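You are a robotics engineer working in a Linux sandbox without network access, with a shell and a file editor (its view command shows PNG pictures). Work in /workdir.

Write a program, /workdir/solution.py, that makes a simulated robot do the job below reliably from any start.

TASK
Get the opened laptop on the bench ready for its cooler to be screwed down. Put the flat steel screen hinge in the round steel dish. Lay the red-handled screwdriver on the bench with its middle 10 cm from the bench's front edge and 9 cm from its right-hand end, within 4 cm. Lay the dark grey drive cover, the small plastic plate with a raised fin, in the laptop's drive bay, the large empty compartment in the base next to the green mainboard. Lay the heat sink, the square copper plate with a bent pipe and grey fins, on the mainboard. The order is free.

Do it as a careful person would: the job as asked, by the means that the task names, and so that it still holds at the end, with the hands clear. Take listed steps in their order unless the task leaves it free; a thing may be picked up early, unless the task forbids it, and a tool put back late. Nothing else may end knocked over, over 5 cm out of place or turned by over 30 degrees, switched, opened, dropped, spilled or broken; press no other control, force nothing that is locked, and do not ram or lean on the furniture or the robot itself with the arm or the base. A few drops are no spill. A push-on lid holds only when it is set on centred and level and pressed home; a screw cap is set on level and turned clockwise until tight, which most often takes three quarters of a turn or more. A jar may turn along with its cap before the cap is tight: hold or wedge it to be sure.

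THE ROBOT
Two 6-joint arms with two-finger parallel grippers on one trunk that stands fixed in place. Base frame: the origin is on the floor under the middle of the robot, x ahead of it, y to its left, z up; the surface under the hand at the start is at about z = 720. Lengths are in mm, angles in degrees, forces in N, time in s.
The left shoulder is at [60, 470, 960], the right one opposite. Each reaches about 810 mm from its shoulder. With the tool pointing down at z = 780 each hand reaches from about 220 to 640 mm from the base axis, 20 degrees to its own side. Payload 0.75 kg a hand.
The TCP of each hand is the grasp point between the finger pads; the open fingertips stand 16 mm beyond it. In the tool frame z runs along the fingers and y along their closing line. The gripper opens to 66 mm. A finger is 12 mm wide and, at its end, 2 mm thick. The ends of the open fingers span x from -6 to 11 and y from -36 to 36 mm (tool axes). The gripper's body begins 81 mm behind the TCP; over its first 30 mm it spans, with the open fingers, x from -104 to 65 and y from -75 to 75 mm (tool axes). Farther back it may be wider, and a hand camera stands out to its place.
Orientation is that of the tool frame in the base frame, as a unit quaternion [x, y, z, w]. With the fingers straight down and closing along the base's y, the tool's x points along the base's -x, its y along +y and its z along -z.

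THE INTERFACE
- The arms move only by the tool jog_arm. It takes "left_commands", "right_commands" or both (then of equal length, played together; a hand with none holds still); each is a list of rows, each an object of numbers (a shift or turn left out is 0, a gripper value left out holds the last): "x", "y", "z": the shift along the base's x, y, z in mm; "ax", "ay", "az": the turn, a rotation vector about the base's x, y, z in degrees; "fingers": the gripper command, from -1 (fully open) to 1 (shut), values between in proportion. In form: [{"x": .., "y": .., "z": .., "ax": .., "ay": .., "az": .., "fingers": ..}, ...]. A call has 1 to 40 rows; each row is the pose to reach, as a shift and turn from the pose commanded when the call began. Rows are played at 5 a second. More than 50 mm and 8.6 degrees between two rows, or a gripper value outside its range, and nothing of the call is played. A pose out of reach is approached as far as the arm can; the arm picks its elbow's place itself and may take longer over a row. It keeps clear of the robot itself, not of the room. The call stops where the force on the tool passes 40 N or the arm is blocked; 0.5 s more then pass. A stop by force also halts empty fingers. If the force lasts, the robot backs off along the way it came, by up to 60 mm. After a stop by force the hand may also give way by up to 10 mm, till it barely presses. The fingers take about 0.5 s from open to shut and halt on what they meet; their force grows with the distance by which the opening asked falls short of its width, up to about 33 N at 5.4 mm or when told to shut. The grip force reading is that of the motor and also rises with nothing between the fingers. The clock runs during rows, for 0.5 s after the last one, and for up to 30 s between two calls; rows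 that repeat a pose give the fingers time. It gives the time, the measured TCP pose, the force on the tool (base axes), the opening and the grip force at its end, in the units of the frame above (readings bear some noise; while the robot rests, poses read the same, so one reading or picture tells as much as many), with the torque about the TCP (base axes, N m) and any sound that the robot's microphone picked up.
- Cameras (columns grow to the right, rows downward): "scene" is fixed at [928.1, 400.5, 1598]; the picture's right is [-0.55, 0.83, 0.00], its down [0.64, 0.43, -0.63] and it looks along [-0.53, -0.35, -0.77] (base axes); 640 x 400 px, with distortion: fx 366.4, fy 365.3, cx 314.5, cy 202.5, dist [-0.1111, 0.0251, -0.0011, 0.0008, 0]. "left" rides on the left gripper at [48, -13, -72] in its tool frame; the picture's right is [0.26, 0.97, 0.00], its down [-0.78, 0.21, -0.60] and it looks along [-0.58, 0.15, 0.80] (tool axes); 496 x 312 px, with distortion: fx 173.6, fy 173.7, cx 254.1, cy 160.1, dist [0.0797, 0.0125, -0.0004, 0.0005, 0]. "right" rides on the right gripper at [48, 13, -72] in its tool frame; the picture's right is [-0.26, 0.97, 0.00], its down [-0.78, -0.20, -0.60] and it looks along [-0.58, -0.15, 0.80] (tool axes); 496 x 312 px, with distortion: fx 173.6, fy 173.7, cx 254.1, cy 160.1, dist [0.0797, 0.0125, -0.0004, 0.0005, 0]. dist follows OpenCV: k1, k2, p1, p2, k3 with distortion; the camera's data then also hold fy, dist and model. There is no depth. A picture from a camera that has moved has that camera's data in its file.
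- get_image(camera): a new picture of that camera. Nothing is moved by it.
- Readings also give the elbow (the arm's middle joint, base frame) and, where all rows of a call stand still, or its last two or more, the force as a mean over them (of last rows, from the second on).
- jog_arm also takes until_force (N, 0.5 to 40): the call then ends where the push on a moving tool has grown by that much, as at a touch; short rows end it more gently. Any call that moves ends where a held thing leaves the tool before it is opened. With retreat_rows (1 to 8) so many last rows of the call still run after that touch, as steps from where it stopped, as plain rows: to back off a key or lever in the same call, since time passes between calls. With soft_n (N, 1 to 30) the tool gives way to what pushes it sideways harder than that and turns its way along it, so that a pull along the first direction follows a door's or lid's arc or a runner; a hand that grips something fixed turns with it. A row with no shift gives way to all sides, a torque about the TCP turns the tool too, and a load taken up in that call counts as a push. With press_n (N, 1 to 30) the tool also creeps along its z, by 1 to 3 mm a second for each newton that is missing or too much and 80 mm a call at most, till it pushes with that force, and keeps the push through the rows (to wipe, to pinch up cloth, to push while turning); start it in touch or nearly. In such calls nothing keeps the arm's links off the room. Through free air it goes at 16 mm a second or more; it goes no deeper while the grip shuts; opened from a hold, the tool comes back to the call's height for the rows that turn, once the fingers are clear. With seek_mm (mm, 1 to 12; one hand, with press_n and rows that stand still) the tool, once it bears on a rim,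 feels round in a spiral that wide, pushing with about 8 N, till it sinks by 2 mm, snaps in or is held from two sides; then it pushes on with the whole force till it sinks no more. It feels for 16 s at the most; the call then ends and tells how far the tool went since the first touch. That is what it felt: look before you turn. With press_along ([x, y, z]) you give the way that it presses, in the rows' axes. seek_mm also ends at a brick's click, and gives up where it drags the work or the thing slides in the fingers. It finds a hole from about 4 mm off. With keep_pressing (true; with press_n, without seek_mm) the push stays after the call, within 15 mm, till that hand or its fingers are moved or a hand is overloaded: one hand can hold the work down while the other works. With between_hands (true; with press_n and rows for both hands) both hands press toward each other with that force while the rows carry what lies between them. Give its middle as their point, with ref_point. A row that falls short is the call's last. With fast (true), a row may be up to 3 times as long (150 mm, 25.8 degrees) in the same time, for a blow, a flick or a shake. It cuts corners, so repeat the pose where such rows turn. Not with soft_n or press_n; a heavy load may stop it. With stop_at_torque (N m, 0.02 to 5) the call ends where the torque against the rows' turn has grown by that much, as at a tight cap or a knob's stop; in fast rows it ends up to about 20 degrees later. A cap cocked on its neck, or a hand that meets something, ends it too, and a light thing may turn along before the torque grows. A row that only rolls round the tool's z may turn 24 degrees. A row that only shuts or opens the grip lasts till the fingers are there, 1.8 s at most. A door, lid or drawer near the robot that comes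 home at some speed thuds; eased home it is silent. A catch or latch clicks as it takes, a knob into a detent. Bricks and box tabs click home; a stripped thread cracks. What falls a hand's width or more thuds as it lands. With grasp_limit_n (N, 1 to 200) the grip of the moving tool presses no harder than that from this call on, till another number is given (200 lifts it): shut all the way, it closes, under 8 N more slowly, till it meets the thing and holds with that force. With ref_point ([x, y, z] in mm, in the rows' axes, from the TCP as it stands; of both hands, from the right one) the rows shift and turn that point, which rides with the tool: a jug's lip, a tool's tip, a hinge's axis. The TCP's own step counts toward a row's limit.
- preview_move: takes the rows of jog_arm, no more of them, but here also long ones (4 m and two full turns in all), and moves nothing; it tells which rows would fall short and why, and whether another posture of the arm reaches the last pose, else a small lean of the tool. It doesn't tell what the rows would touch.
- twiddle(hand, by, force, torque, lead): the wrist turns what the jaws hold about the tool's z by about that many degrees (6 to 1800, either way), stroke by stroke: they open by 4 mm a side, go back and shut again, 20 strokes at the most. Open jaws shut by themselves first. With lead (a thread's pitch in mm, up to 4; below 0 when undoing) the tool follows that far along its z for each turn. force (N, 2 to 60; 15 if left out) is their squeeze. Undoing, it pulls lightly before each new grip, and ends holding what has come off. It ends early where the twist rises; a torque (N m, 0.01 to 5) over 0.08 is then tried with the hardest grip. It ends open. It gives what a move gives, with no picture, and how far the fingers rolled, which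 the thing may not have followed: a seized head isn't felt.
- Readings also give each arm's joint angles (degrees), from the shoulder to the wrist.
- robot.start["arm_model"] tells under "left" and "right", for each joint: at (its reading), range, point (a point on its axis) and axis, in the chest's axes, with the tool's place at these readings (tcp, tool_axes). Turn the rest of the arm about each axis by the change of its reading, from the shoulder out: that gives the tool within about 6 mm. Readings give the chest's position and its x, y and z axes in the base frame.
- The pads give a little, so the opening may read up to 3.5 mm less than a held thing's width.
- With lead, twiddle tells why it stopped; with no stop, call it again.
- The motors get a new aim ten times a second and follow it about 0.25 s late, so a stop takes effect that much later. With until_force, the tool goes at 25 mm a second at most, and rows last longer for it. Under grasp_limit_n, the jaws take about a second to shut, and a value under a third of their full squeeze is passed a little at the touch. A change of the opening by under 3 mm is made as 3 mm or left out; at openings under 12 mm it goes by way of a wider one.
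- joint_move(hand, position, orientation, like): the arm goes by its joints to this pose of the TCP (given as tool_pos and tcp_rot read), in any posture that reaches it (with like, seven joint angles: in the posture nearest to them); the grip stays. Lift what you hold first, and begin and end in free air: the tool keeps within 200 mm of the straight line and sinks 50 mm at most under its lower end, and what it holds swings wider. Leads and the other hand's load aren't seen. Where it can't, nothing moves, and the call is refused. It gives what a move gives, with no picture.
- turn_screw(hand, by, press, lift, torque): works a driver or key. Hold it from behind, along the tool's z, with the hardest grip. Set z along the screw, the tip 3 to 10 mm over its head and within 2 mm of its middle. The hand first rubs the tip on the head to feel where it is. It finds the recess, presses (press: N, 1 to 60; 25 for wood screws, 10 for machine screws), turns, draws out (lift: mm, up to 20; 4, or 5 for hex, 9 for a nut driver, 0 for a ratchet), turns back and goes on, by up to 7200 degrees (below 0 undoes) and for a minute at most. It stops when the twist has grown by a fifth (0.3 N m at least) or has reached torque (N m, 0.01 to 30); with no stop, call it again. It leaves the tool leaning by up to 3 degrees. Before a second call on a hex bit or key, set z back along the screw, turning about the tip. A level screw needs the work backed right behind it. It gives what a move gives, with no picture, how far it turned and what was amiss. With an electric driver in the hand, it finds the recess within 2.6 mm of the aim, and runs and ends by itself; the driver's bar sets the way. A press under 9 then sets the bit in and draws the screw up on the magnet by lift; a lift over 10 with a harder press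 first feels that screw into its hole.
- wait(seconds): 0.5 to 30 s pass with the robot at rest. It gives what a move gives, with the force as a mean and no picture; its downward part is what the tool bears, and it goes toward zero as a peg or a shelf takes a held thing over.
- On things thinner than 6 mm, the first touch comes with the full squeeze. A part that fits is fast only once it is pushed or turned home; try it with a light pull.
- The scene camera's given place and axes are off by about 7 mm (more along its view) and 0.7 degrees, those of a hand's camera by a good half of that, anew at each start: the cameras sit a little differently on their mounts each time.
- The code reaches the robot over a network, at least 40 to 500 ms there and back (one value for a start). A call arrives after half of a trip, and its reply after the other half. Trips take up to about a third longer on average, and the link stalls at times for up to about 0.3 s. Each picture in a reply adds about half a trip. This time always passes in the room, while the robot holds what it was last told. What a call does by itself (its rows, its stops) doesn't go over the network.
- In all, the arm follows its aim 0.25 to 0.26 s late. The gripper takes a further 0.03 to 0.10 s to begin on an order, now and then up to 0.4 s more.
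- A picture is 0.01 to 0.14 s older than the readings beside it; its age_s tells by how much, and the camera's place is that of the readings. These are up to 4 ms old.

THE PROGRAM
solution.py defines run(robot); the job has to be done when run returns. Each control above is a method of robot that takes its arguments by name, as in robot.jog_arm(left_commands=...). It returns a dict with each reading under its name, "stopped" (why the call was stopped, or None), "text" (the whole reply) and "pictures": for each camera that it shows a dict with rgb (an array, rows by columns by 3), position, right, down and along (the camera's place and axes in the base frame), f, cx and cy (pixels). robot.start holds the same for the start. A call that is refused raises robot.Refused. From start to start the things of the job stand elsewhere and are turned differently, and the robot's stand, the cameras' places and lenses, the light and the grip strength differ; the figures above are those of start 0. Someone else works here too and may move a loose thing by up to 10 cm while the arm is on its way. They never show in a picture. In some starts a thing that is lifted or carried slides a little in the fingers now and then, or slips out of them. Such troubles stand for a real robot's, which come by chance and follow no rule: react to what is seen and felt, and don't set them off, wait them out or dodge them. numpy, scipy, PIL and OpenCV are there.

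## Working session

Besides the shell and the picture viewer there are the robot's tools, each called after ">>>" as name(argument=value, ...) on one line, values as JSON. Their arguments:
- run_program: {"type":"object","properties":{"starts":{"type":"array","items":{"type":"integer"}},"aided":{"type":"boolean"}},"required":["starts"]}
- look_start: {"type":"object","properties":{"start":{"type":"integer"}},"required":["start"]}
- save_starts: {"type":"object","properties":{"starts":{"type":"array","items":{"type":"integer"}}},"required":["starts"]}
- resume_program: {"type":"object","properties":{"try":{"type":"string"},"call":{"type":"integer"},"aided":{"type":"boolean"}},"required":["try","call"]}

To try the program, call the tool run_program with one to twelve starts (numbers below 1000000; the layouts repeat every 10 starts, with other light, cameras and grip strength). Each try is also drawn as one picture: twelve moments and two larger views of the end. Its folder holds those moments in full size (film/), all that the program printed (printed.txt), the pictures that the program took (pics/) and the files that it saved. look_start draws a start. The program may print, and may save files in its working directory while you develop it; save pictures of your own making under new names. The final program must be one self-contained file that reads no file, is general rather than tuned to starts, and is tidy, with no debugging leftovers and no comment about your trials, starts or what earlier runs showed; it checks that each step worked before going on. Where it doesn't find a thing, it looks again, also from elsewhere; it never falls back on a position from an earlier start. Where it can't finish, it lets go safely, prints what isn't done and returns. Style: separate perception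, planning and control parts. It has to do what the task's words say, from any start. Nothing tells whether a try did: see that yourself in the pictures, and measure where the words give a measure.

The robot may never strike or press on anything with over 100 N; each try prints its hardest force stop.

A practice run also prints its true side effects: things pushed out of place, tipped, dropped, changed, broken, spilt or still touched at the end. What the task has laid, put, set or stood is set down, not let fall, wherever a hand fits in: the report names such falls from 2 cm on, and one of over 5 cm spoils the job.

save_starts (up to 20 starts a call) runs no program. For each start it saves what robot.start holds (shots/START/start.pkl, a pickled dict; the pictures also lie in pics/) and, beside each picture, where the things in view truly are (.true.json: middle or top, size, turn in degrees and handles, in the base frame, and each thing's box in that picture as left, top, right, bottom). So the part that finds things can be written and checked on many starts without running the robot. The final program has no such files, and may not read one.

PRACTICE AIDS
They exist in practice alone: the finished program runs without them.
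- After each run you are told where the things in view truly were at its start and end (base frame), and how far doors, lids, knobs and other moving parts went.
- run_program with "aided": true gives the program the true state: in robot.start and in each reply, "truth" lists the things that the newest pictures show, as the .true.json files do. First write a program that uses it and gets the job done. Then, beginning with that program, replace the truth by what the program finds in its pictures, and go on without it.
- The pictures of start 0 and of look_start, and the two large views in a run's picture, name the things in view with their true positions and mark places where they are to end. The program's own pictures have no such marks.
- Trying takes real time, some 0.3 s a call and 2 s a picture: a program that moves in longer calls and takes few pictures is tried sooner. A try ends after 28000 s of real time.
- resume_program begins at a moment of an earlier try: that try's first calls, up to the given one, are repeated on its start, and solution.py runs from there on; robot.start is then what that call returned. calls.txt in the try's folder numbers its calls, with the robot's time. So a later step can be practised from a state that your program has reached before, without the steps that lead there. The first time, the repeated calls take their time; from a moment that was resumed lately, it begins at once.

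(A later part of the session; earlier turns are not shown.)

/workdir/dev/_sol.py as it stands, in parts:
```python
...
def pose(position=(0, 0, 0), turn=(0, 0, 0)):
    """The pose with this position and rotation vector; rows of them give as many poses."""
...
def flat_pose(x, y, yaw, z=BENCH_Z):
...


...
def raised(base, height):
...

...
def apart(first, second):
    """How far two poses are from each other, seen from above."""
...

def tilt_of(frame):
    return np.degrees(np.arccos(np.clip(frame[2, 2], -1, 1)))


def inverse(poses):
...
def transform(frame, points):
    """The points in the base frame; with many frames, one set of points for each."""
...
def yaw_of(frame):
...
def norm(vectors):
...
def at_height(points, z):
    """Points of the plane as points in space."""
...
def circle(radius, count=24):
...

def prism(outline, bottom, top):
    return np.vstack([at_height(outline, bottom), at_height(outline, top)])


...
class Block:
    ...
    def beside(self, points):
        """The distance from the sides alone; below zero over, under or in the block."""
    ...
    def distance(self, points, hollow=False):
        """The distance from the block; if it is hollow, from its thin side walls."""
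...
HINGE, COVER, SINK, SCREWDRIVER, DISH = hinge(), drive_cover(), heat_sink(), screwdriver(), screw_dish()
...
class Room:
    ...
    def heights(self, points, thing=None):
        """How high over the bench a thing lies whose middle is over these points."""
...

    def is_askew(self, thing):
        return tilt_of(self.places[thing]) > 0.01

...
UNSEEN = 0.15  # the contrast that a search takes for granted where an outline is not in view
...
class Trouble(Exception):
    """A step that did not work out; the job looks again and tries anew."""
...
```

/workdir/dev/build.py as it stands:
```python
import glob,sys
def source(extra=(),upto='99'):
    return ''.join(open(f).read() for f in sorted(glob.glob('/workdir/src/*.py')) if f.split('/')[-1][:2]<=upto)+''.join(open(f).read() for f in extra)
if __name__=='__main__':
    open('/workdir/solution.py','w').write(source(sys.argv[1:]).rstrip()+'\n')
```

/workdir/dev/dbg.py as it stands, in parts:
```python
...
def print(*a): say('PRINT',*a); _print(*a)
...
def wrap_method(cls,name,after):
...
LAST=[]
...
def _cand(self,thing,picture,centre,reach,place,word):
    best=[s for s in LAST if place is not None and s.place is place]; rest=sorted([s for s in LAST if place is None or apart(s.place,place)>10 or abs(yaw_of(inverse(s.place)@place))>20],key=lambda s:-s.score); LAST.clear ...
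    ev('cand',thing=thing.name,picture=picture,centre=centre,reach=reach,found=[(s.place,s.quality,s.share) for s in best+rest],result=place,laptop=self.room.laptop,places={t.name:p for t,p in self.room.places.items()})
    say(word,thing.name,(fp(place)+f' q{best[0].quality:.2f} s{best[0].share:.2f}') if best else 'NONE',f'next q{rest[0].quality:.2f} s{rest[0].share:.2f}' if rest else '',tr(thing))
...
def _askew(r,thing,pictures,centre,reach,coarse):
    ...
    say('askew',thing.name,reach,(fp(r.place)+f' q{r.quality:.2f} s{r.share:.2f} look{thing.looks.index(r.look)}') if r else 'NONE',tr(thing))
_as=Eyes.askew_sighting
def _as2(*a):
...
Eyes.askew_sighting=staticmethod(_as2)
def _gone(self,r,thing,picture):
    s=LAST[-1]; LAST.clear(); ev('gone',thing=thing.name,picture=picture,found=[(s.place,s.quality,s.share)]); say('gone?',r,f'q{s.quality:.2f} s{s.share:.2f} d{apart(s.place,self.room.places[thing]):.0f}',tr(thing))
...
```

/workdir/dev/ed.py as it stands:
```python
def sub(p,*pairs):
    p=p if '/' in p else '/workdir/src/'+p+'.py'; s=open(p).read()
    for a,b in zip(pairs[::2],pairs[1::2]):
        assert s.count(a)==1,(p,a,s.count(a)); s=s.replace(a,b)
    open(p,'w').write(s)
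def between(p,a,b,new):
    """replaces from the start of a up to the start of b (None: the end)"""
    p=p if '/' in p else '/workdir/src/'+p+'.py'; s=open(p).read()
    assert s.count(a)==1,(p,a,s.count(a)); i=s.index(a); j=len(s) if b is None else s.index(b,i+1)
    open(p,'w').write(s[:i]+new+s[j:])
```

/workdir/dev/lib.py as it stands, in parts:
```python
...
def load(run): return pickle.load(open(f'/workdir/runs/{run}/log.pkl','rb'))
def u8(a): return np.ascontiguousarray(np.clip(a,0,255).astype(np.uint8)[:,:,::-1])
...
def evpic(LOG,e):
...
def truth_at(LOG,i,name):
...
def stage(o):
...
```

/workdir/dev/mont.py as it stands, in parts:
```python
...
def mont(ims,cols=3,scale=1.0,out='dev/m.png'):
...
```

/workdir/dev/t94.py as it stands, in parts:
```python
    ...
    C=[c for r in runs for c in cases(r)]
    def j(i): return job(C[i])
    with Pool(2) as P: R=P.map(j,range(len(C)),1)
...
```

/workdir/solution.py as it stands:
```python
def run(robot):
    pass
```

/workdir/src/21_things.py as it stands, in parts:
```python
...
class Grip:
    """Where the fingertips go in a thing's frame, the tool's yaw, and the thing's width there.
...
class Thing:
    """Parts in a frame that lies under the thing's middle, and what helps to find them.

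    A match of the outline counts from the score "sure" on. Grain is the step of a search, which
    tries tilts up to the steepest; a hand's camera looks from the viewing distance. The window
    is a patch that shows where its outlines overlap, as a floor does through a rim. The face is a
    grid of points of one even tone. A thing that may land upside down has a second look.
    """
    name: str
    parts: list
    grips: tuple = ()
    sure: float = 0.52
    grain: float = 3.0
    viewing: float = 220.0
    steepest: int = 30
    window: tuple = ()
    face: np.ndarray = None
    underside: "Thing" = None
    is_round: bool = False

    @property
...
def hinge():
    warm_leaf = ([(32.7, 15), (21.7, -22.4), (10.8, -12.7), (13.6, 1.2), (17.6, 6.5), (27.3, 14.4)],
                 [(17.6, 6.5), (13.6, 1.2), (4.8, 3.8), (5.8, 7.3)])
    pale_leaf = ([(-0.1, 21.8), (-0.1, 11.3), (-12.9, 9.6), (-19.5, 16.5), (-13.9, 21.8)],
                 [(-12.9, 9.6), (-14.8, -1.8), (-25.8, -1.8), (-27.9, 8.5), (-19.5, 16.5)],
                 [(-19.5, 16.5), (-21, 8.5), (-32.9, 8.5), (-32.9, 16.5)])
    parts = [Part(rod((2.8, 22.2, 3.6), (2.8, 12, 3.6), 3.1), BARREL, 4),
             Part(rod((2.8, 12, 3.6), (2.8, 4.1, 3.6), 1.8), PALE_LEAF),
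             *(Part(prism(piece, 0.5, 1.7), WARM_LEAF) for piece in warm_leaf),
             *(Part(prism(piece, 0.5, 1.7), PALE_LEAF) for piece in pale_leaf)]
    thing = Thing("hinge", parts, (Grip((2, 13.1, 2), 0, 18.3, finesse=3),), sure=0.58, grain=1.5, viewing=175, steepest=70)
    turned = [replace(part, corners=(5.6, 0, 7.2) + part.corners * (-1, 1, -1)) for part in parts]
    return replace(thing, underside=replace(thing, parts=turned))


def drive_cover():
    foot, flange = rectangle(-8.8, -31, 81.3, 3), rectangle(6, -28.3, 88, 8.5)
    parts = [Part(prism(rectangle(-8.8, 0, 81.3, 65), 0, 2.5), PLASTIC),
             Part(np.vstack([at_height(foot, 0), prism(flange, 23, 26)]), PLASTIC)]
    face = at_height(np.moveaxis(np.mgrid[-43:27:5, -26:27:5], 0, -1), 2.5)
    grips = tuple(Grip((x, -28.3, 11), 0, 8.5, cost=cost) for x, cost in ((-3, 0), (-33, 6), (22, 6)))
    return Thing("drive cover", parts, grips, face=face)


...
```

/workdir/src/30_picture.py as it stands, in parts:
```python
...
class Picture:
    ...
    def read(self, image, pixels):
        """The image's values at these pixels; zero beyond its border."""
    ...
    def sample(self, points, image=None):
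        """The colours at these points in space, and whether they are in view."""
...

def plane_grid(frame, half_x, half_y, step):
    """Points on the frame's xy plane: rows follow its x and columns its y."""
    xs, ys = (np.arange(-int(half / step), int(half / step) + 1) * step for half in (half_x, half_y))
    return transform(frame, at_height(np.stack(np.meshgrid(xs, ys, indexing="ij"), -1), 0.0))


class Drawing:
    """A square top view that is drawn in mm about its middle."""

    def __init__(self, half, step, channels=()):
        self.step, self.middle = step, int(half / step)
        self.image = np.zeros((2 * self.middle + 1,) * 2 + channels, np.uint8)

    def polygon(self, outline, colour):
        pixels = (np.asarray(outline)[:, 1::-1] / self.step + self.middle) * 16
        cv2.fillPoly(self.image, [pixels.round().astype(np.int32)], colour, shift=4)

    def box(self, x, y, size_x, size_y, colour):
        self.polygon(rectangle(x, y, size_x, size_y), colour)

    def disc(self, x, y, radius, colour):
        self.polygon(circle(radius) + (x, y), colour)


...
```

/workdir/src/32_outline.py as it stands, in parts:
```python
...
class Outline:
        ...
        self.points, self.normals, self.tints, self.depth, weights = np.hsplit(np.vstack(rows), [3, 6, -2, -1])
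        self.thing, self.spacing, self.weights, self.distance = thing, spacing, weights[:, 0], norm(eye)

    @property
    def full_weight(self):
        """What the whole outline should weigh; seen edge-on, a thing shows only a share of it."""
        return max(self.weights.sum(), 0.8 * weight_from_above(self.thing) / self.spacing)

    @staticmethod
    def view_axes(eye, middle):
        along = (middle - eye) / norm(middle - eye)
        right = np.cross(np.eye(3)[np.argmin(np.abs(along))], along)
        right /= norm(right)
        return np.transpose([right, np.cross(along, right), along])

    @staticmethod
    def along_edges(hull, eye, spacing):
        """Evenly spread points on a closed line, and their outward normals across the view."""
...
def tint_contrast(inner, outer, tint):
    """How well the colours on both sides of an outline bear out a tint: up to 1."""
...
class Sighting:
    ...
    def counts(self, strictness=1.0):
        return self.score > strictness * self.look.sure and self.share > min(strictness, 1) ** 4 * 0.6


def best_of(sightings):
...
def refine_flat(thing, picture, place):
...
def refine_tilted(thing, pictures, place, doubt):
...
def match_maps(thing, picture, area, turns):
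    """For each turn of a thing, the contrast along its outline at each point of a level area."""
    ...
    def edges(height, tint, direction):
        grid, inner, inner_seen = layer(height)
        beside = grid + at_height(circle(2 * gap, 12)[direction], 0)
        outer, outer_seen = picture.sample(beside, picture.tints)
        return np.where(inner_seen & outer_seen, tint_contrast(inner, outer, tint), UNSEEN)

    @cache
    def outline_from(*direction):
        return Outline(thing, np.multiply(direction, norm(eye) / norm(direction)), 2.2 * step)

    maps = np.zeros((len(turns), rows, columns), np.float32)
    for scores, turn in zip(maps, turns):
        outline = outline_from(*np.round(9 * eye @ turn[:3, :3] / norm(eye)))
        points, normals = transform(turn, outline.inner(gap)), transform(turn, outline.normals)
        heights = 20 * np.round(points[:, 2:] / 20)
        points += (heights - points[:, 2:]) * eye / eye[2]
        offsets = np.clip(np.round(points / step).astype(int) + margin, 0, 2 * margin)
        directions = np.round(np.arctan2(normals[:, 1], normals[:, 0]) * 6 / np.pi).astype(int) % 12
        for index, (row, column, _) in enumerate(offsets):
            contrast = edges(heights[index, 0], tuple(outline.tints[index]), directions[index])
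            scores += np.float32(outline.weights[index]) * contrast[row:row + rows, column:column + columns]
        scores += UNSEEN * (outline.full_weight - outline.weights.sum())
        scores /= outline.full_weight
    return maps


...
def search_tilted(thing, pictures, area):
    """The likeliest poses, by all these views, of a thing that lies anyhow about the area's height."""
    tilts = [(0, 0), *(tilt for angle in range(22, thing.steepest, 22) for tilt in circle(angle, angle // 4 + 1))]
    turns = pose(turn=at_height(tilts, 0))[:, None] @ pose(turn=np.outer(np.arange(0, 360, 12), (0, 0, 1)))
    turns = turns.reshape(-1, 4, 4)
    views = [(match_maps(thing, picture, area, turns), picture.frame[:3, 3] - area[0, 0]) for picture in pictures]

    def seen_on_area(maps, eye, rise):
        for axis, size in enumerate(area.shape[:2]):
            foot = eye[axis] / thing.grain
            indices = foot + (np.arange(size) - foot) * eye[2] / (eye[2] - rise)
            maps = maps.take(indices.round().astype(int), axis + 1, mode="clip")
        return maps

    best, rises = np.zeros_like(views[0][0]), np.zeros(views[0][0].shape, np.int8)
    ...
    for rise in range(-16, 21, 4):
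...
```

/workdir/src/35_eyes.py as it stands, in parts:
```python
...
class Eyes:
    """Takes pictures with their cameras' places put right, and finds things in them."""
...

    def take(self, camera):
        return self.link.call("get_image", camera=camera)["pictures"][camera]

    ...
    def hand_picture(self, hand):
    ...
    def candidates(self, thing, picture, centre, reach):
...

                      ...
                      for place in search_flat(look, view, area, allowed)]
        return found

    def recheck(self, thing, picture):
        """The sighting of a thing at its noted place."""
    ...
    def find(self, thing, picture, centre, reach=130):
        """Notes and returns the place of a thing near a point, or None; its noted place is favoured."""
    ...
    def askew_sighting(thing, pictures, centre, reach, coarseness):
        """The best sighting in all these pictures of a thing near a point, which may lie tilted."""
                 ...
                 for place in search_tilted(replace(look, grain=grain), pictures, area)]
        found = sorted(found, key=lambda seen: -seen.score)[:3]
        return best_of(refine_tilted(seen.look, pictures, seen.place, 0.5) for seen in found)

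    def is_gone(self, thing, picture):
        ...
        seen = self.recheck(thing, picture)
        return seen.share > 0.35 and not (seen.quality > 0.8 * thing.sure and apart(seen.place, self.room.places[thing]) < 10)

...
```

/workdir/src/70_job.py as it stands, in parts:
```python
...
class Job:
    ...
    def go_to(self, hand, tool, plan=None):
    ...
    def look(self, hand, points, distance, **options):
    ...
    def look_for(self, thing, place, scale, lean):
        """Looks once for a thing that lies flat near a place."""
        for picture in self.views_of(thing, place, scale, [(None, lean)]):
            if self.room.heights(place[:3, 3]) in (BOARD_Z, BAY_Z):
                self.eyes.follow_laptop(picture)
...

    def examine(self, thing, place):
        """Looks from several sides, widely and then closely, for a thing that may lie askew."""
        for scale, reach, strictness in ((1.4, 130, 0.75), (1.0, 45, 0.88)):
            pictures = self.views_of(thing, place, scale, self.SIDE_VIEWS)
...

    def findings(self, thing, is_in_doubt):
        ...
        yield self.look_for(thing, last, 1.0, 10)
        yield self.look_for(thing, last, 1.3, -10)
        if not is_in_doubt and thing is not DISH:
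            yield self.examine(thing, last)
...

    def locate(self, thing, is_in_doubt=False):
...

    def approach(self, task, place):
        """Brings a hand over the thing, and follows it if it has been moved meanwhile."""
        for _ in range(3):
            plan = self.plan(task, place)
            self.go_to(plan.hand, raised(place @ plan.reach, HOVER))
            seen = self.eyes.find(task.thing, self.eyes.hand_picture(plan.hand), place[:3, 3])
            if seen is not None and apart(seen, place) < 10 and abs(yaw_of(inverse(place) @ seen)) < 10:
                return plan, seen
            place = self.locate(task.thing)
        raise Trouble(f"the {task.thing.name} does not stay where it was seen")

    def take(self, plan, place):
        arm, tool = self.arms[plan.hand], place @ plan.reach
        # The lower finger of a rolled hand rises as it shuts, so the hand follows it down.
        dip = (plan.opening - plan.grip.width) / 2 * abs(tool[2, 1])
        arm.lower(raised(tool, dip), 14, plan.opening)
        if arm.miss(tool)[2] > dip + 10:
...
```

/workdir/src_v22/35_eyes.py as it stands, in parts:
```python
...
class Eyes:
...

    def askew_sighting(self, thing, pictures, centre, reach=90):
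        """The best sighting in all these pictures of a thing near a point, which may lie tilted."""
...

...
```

```bash
cd /workdir/dev; python3 - <<'E'
from lib import *
S=pickle.load(open('set.pkl','rb')); R,N=pickle.load(open('res_hing.pkl','rb')); rows=[]
def ang(f,pl):
    d=f[:3,3]-pl[:3,3]; return (round(np.degrees(np.arctan2(norm(d[:2]),d[2]))),round(np.degrees(np.arctan2(d[1],d[0]))),round(norm(d)))
for r in R:
    if r['g']=='dish' and r['r']: rows.append((*ang(S[r['k']]['frame'],r['r'].place),round(r['r'].score,2)))
for run in ('125','126','128','129'):
    LOG,EV=load('023_start'+run)
    for e in EV:
        if e.get('thing')=='hinge' and e['kind'] in('askew','cand') and e['found']:
            t=truth_at(LOG,e['pic'],'hinge'); pl=e['found'][0][0]
            if t and abs(t['foot_top_z'][0]-734)<3 and t['tilt']<3 and t['centre'][1]<LOG[0]['truth'][0]['centre'][1]-60 and norm(pl[:2,3]-t['centre'][:2])<12:
                s=refine_flat(HINGE,evpic(LOG,e),pl); rows.append((*ang(e['frame'],pl),round(s.score,2)))
print(' '.join(f'{a}/{b}/{c}:{d}' for a,b,c,d in sorted(rows)))
E
```

```text
0/-145/183:0.46 0/94/184:0.39 0/97/183:0.39 1/-165/184:0.58 1/108/179:0.6 1/135/184:0.41 2/-171/183:0.6 2/89/177:0.24 2/98/201:0.41 2/109/202:0.57 2/121/203:0.48 2/139/169:0.48 2/139/201:0.28 2/161/255:0.39 2/163/169:0.59 2/168/170:0.52 2/172/182:0.6 3/-32/183:0.32 3/90/252:0.61 3/103/203:0.23 3/104/203:0.45 3/115/203:0.46 3/136/171:0.46 3/136/256:0.46 3/149/170:0.3 3/153/259:0.44 3/166/172:0.48 3/173/170:0.48 4/-171/250:0.59 4/-22/179:0.2 4/-21/181:0.44 5/-1/179:0.31 5/3/183:0.32 5/96/252:0.53 7/86/256:0.38 18/151/141:0.59 19/-28/154:0.58 19/-10/140:0.65 19/122/155:0.64 19/137/141:0.63 20/-17/153:0.68 20/122/155:0.63 22/-108/148:0.66 22/-108/149:0.67 22/-106/148:0.72 22/-105/150:0.7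 23/-179/178:0.6 23/-108/149:0.75 23/-105/148:0.78 24/-113/151:0.73 24/-28/180:0.43 25/-123/235:0.72 27/-124/239:0.64 29/-118/242:0.68 30/-122/248:0.47 30/-118/178:0.74 30/-117/177:0.71 31/-122/251:0.44 31/-121/180:0.66 31/-121/253:0.45 31/-120/181:0.69 31/-118/178:0.73 31/-118/181:0.71 31/-116/178:0.74 31/116/173:0.69 31/119/174:0.64 31/119/176:0.62 31/122/254:0.61 32/112/253:0.59 32/117/174:0.66 32/117/175:0.68 32/117/176:0.69 32/119/256:0.45 32/120/254:0.39 32/121/177:0.6 33/-121/253:0.65 33/118/259:0.44 35/114/258:0.58 36/110/263:0.64
```

```bash
cd /workdir/dev; cat > e1.py <<'E'
from ed import *
between('21_things','    thing = Thing("hinge"','def drive_cover','''    face = transform(flat_pose(13.5, -12, -14, 1.7), plane_grid(pose((1.5, 9, 0)), 2, 8, 2))
    thing = Thing("hinge", parts, (Grip((2, 13.1, 2), 0, 18.3, finesse=3),), sure=0.58, grain=1.5,
                  viewing=175, steepest=70, face=face)
    over = pose((5.6, 0, 7.2), (0, 180, 0))
    turned = [replace(part, corners=transform(over, part.corners)) for part in parts]
    return replace(thing, underside=replace(thing, parts=turned, face=transform(over, face)))


''')
s=open('/workdir/src/30_picture.py').read(); i=s.index('def plane_grid'); j=s.index('class Drawing'); f=s[i:j]
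open('/workdir/src/30_picture.py','w').write(s[:i]+s[j:])
sub('10_geometry','def prism(',f+'def prism(')
sub('21_things','face = at_height(np.moveaxis(np.mgrid[-43:27:5, -26:27:5], 0, -1), 2.5)','face = plane_grid(pose((-9, 0, 2.5)), 35, 25, 5)')
E
python3 e1.py; python3 - <<'E'
from lib import *
S=pickle.load(open('set.pkl','rb')); R,N=pickle.load(open('res_hing.pkl','rb')); ims=[]
for r in R[2:30:5]:
    E,p=stage(S[r['k']]); pl=r['r'].place; g=plane_grid(pl@pose((0,0,1.7)),36,26,0.2); im=u8(p.sample(g)[0])
    for q in HINGE.face.reshape(-1,3): cv2.circle(im,(int(q[1]*5+130),int(q[0]*5+180)),1,(0,0,255),-1)
    ims.append(im)
mont(ims,6,1,'m.png')
E
```

```text
(no output)
```

View /workdir/dev/m.png

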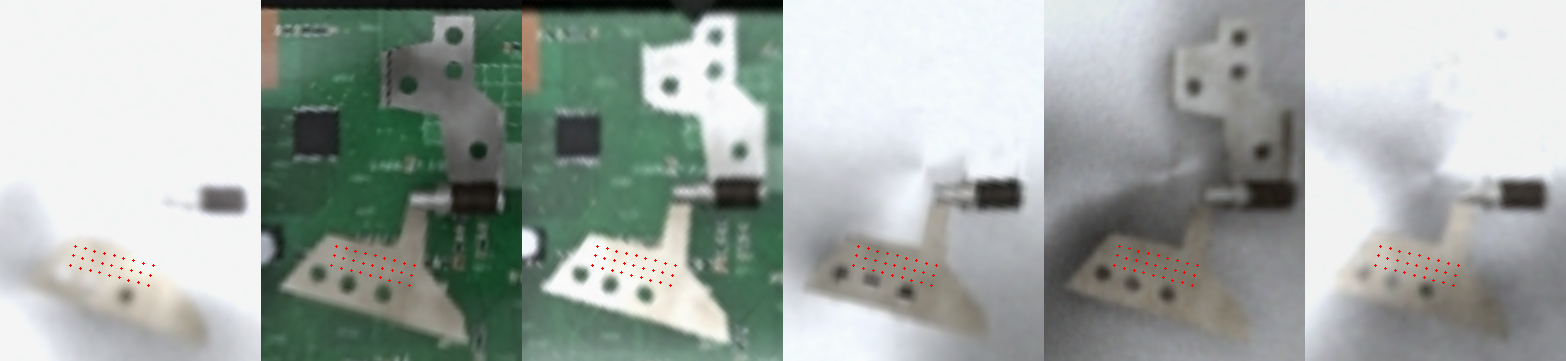

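```bash
cd /workdir/dev; python3 - <<'E'
from ed import *
sub('21_things','face = transform(flat_pose(13.5, -12, -14, 1.7), plane_grid(pose((1.5, 9, 0)), 2, 8, 2))','face = plane_grid(flat_pose(17.5, -2.5, -14, 1.7), 2, 12, 2)[::2, ::2]')
sub('70_job','''        yield self.look_for(thing, last, 1.3, -10)
''','''        yield self.look_for(thing, last, 1.1, -10)
''')
E
python3 t80.py hinge neg | grep -v near-w; timeout 500 python3 t94.py hinge '022_start11[34]' '023_start12[34]' | cut -c1-100 | head -40
```

```text
hinge board 16 low: t1:73=0.58/1.0 t8:46=0.67/1.0 29:69=0.67/1.0 29:53=0.71/1.0 29:67=0.73/1.0 median 0.78/1.0
hinge dish 28 low: 26:84=0.13/1.0 26:78=0.20/1.0 t1:100=0.23/1.0 t1:94=0.24/1.0 t1:96=0.30/1.0 median 0.48/1.0
 wrong: 29:16=0.61/0.6@board 24:76=0.55/1.0@board 23:75=0.54/1.0@board 26:24=0.53/0.7@board 20:30=0.53/1.0@board 20:12=0.53/0.8@board 23:8=0.51/1.0@board t8:16=0.50/1.0@board 116s
0.24 0.30 0.67 0.23 0.60 0.59 0.78 0.57 0.32 0.48 0.72 0.40 0.31 0.48 0.66 0.46 0.44 0.48 0.70 0.43 0.20 0.52 0.75 0.13 0.32 0.41 0.73 0.36
Still running in the background as job /tmp/bash_jobs.1000/60194e8eab03 (pid 7389).
```

```bash
cd /workdir/dev; tail -n +5 /tmp/bash_jobs.1000/60194e8eab03/stdout; tail -3 /tmp/bash_jobs.1000/60194e8eab03/stderr; pgrep -fa t94 | head -3
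```

```text
(no output)
```

```bash
cd /workdir/dev; python3 - <<'E'
from ed import *
sub('21_things','''    face = plane_grid(flat_pose(17.5, -2.5, -14, 1.7), 2, 12, 2)[::2, ::2]
''','',', steepest=70, face=face)',', steepest=70)',', face=transform(over, face))',')')
sub('32_outline','''        for index, (row, column, _) in enumerate(offsets):
            contrast = edges(heights[index, 0], tuple(outline.tints[index]), directions[index])
            scores += np.float32(outline.weights[index]) * contrast[row:row + rows, column:column + columns]
''','''        for (row, column, _), (height,), tint, direction, weight in zip(
                *(values.tolist() for values in (offsets, heights, outline.tints, directions, outline.weights))):
            contrast = edges(height, tuple(tint), direction)
            cv2.scaleAdd(contrast[row:row + rows, column:column + columns], weight, scores, scores)
''','tint_contrast(inner, outer, tint), UNSEEN)','tint_contrast(inner, outer, tint), UNSEEN).astype(np.float32)',
'''    views = [(match_maps(thing, picture, area, turns), picture.frame[:3, 3] - area[0, 0]) for picture in pictures]
''','''    views = [match_maps(thing, picture, area, turns) for picture in pictures]
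    promising = np.argsort(sum(maps.max((1, 2)) for maps in views))[-250:]
    turns = turns[promising]
    views = [(maps[promising], picture.frame[:3, 3] - area[0, 0]) for maps, picture in zip(views, pictures)]
''')
E
cat > t97.py <<'E'
from lib import *
import cProfile,pstats
LOG,EV=load('022_start114'); ps=[evpic(LOG,e) for e in EV if e['kind']=='askew' and e['pic'] in(123,125,128)]
pr=cProfile.Profile(); pr.enable(); s=Eyes.askew_sighting(HINGE,ps,np.array([400,-80,720.]),130,1.4); pr.disable(); print(s.place[:3,3],s.quality,s.share)
pstats.Stats(pr).sort_stats('cumtime').print_stats(14)
E
python3 t97.py | cut -c1-130 | grep -v "^$" | sed 's#/workdir/dev/##' | head -20
```

```text
[ 381.65 -101.62  729.88] 0.5771029767097366 0.9974700260317259
         10615279 function calls (10615115 primitive calls) in 37.319 seconds
   Ordered by: cumulative time
   List reduced from 251 to 14 due to restriction <14>
   ncalls  tottime  percall  cumtime  percall filename:lineno(function)
        1    0.004    0.004   37.319   37.319 _sol.py:1241(askew_sighting)
        2    0.909    0.455   33.661   16.830 _sol.py:962(search_tilted)
        6    1.892    0.315   31.825    5.304 _sol.py:902(match_maps)
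     3651    2.501    0.001   21.863    0.006 _sol.py:756(__init__)
     3350    0.043    0.000   19.659    0.006 _sol.py:923(outline_from)
   153342    2.232    0.000    6.203    0.000 _sol.py:834(inside)
    25557    1.175    0.000    5.662    0.000 _sol.py:790(along_edges)
   276246    4.636    0.000    4.636    0.000 {scaleAdd}
      851    0.359    0.000    4.382    0.005 _sol.py:916(edges)
     1475    0.035    0.000    3.679    0.002 _sol.py:585(sample)
       11    0.000    0.000    3.654    0.332 _sol.py:890(refine_tilted)
       11    0.021    0.002    3.654    0.332 _sol.py:860(refine)
       99    0.011    0.000    3.583    0.036 _sol.py:862(match)
```

```bash
cd /workdir/dev; python3 - <<'E'
from ed import *
sub('32_outline','np.round(9 * eye @ turn[:3, :3] / norm(eye))','np.round(4 * eye @ turn[:3, :3] / norm(eye))')
s=open('t94.py').read()
s=s.replace("    def j(i)","    C=[c for c in C if not os.environ.get('ONLY') or c['id'] in os.environ['ONLY'].split(',')]\n    def j(i)")
open('t94.py','w').write(s)
E
ONLY=110:142,113:115,114:128,118:114,119:116,113:169,114:187,124:66,124:72,124:80,124:94,123:86,123:93,123:100,123:107,123:116 timeout 500 python3 t94.py hinge '022_start11[03489]' '023_start12[34]' | cut -c1-100 | head -40
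```

```text
110:142 hinge ok  q0.72 s0.90 err [ 1. -0.] tilt 174/174 z 721/717 off 111 18s
113:115 hinge ok  q0.70 s0.89 err [-3.  1.] tilt 46/46 z 719/720 off 50 22s
113:169 hinge BAD q0.50 s0.64 err [117.  47.] tilt 56/46 z 731/720 off 105 17s
114:128 hinge ok  q0.58 s1.00 err [-1. -0.] tilt 154/155 z 721/716 off 60 17s
114:187 hinge BAD q0.28 s0.70 err [ -17. -252.] tilt 67/155 z 710/716 off 89 16s
118:114 hinge ok  q0.82 s0.96 err [ 0. -1.] tilt 30/29 z 733/729 off 1 15s
119:116 hinge ok  q0.78 s0.95 err [-0. -0.] tilt 175/174 z 720/717 off 43 15s
123:86 hinge BAD q0.51 s0.85 err [153.  59.] tilt 35/0 z 728/736 off 24 15s
123:93 hinge BAD q0.51 s0.75 err [176.  46.] tilt 156/0 z 737/736 off 45 12s
123:100 hinge BAD q0.50 s0.82 err [174.  42.] tilt 158/0 z 742/736 off 44 16s
123:107 hinge BAD q0.54 s1.00 err [181. -17.] tilt 171/0 z 722/736 off 19 13s
123:116 hinge BAD q0.61 s0.78 err [208. -15.] tilt 23/0 z 710/736 off 20 16s
124:66 hinge BAD q0.50 s0.83 err [180.  47.] tilt 135/0 z 719/736 off 52 17s
124:72 hinge BAD q0.53 s1.00 err [182. -18.] tilt 157/0 z 722/736 off 22 12s
124:80 hinge BAD q0.60 s0.65 err [203. -18.] tilt 55/0 z 720/736 off 14 16s
124:94 hinge BAD q0.53 s1.00 err [182. -18.] tilt 160/0 z 719/736 off 19 15s
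```

```bash
cd /workdir/dev; for t in hinge "drive cover"; do for r in 130 45; do echo "$t $r:" $(cat ../runs/023_start12[5689]/dbg.txt | grep "askew $t $r" | sed -E 's/.* t([0-9]+) q([0-9.]+) s([0-9.]+).*T.* t([0-9]+) .*/\2\/\3(t\1,\4)/' | sed 's/0\././g' | sort); done; done; cat ../runs/023_start12*/dbg.txt | grep "^\S* plan" | grep -v "w18.3 cost [0-9]\.\|w8.5 cost [0-9]\." | cut -d' ' -f3-12 | head -30
```

```text
hinge 130: .58/1.00(t5,0) .58/1.00(t6,0) .58/1.00(t7,174) .58/1.00(t83,0) .58/1.00(t86,0) .60/1.00(t5,0) .60/1.00(t81,0) .61/1.00(t3,0) .61/1.00(t7,174) .62/1.00(t5,174) .63/1.00(t3,0) .82/1.00(t8,0) .83/1.00(t20,9)
hinge 45: .59/1.00(t2,0) .60/1.00(t1,0) .60/1.00(t2,0) .60/1.00(t3,0) .61/1.00(t2,0) .62/1.00(t2,0) .63/1.00(t3,0) .63/1.00(t6,174) .64/1.00(t6,174) .65/1.00(t2,0) .65/1.00(t7,174) .82/1.00(t15,9) .83/1.00(t7,0)
drive cover 130: .65/.90(t7,8) .66/1.00(t14,15) .68/1.00(t15,14) .68/1.00(t8,7) .72/1.00(t16,16) .72/1.00(t5,0) .75/.99(t10,10) .75/1.00(t17,16) .76/1.00(t15,15) .77/1.00(t8,7) .80/.91(t1,0) .86/1.00(t1,0)
drive cover 45: .64/.99(t7,8) .66/1.00(t15,15) .67/.96(t16,16) .68/1.00(t16,15) .69/.98(t15,14) .72/1.00(t8,7) .74/1.00(t9,10) .75/1.00(t9,7) .76/1.00(t16,16) .78/.99(t2,0) .78/1.00(t1,0) .85/1.00(t0,0)
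hinge right w18.3 cost 297.7 lean 34 roll -24 goal
drive cover left w8.5 cost 32.4 lean 8 roll -5
drive cover left w8.5 cost 29.4 lean 0 roll 0
drive cover left w8.5 cost 49.1 lean 0 roll -5
drive cover left w8.5 cost 35.6 lean 0 roll -5
hinge right w18.3 cost 67.9 lean 38 roll 0 goal
drive cover left w8.5 cost 23.8 lean 0 roll 0
drive cover left w8.5 cost 27.0 lean 0 roll 5
drive cover left w8.5 cost 40.4 lean 0 roll 5
drive cover left w8.5 cost 34.9 lean 0 roll 5
hinge right w18.3 cost 25.9 lean 26 roll 5 goal
hinge right w18.3 cost 35.6 lean -16 roll 0 goal
hinge right w18.3 cost 56.4 lean 0 roll -5 goal
drive cover left w8.5 cost 26.1 lean 8 roll -5
drive cover left w8.5 cost 22.9 lean 0 roll 0
drive cover left w8.5 cost 22.5 lean 0 roll 0
drive cover left w8.5 cost 28.8 lean 0 roll 5
hinge right w18.3 cost 41.2 lean 0 roll -5 goal
drive cover left w8.5 cost 34.9 lean -16 roll 0
drive cover left w8.5 cost 23.0 lean 0 roll 0
drive cover left w8.5 cost 22.5 lean 0 roll 0
drive cover left w8.5 cost 49.4 lean 0 roll 5
hinge right w18.3 cost 10.3 lean -8 roll 0 goal
hinge right w18.3 cost 75.5 lean -8 roll 0 goal
drive cover left w8.5 cost 24.3 lean 0 roll 0
drive cover left w8.5 cost 39.5 lean -8 roll 0
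drive cover left w8.5 cost 30.6 lean 0 roll -5
drive cover left w8.5 cost 31.3 lean 0 roll 0
hinge right w18.3 cost 11.1 lean 16 roll 5 goal
drive cover left w8.5 cost 24.5 lean 8 roll 0
```

```bash
cd /workdir/dev; cat > e1.py <<'E'
from ed import *
between('21_things','''    """Parts in a frame that lies''','    grain: float','''    """Parts in a frame that lies under the thing's middle, and what helps to find them.

    Luck is what a match of the outline gains by chance among the laptop's parts. Grain is the step
    of a search, which tries tilts up to the steepest, and a hand's camera looks from the viewing
    distance. The window is a patch that shows where its outlines overlap, as a floor does through a
    rim. The face is a grid of points of one even tone. The underside is a second look.
    """
    name: str
    parts: list
    grips: tuple = ()
    luck: float = 0.0
''')
sub('21_things','sure=0.58, grain=1.5','luck=0.08, grain=1.5')
sub('32_outline','strictness * self.look.sure','strictness * 0.52')
sub('35_eyes','seen.quality > 0.8 * thing.sure','seen.quality > 0.42','''        return found

    def recheck''','''        return [self.without_luck(seen) for seen in found]

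    def without_luck(self, seen):
        return replace(seen, quality=seen.quality - seen.look.luck * self.room.is_on_laptop(seen.place))

    def recheck''','''    @staticmethod
    def askew_sighting(thing,''','''    def askew_sighting(self, thing,''','''        found = sorted(found, key=lambda seen: -seen.score)[:3]
        return best_of(refine_tilted(seen.look, pictures, seen.place, 0.5) for seen in found)''','''        found = sorted(found, key=lambda seen: -self.without_luck(seen).score)[:3]
        return best_of(self.without_luck(refine_tilted(seen.look, pictures, seen.place, 0.5)) for seen in found)''')
sub('22_room','''    def is_askew''','''    def is_on_laptop(self, place):
        return LAPTOP_BASE.on(self.laptop).beside(place[:3, 3]) < 0

    def is_askew''')
sub('70_job','if self.room.heights(place[:3, 3]) in (BOARD_Z, BAY_Z):','if self.room.is_on_laptop(place):','((1.4, 130, 0.75), (1.0, 45, 0.88))','((1.4, 130, 0.8), (1.0, 45, 0.95))')
between('70_job','    def approach(self','    def take(self','''    def approach(self, task, place):
        """Brings a hand over the thing, and follows it if it has been moved meanwhile."""
        has_stayed = False
        for _ in range(3):
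            plan = self.plan(task, place)
            self.go_to(plan.hand, raised(place @ plan.reach, HOVER))
            seen = self.eyes.find(task.thing, self.eyes.hand_picture(plan.hand), place[:3, 3])
            if seen is not None and is_near(seen, place):
                return plan, seen
            if seen is None and has_stayed:
                return plan, place
            earlier, place = place, self.locate(task.thing)
            has_stayed = is_near(place, earlier)
        raise Trouble(f"the {task.thing.name} does not stay where it was seen")

''')
sub('10_geometry','def tilt_of','''def is_near(first, second):
    return apart(first, second) < 10 and abs(yaw_of(inverse(first) @ second)) < 10


def tilt_of''')
E
python3 e1.py; python3 - <<'E'
s=open('dbg.py').read()
i=s.index('_as=Eyes.askew'); j=s.index('def _gone')
s=s[:i]+"wrap_method(Eyes,'askew_sighting',lambda self,r,*a: _askew(r,*a))\n"+s[j:]
s=s.replace("best=[s for s in LAST if place is not None and s.place is place]","best=[s for s in LAST if place is not None and s.place is place][:1]")
open('dbg.py','w').write(s)
E
python3 build.py dbg.py
```

```text
(no output)
```

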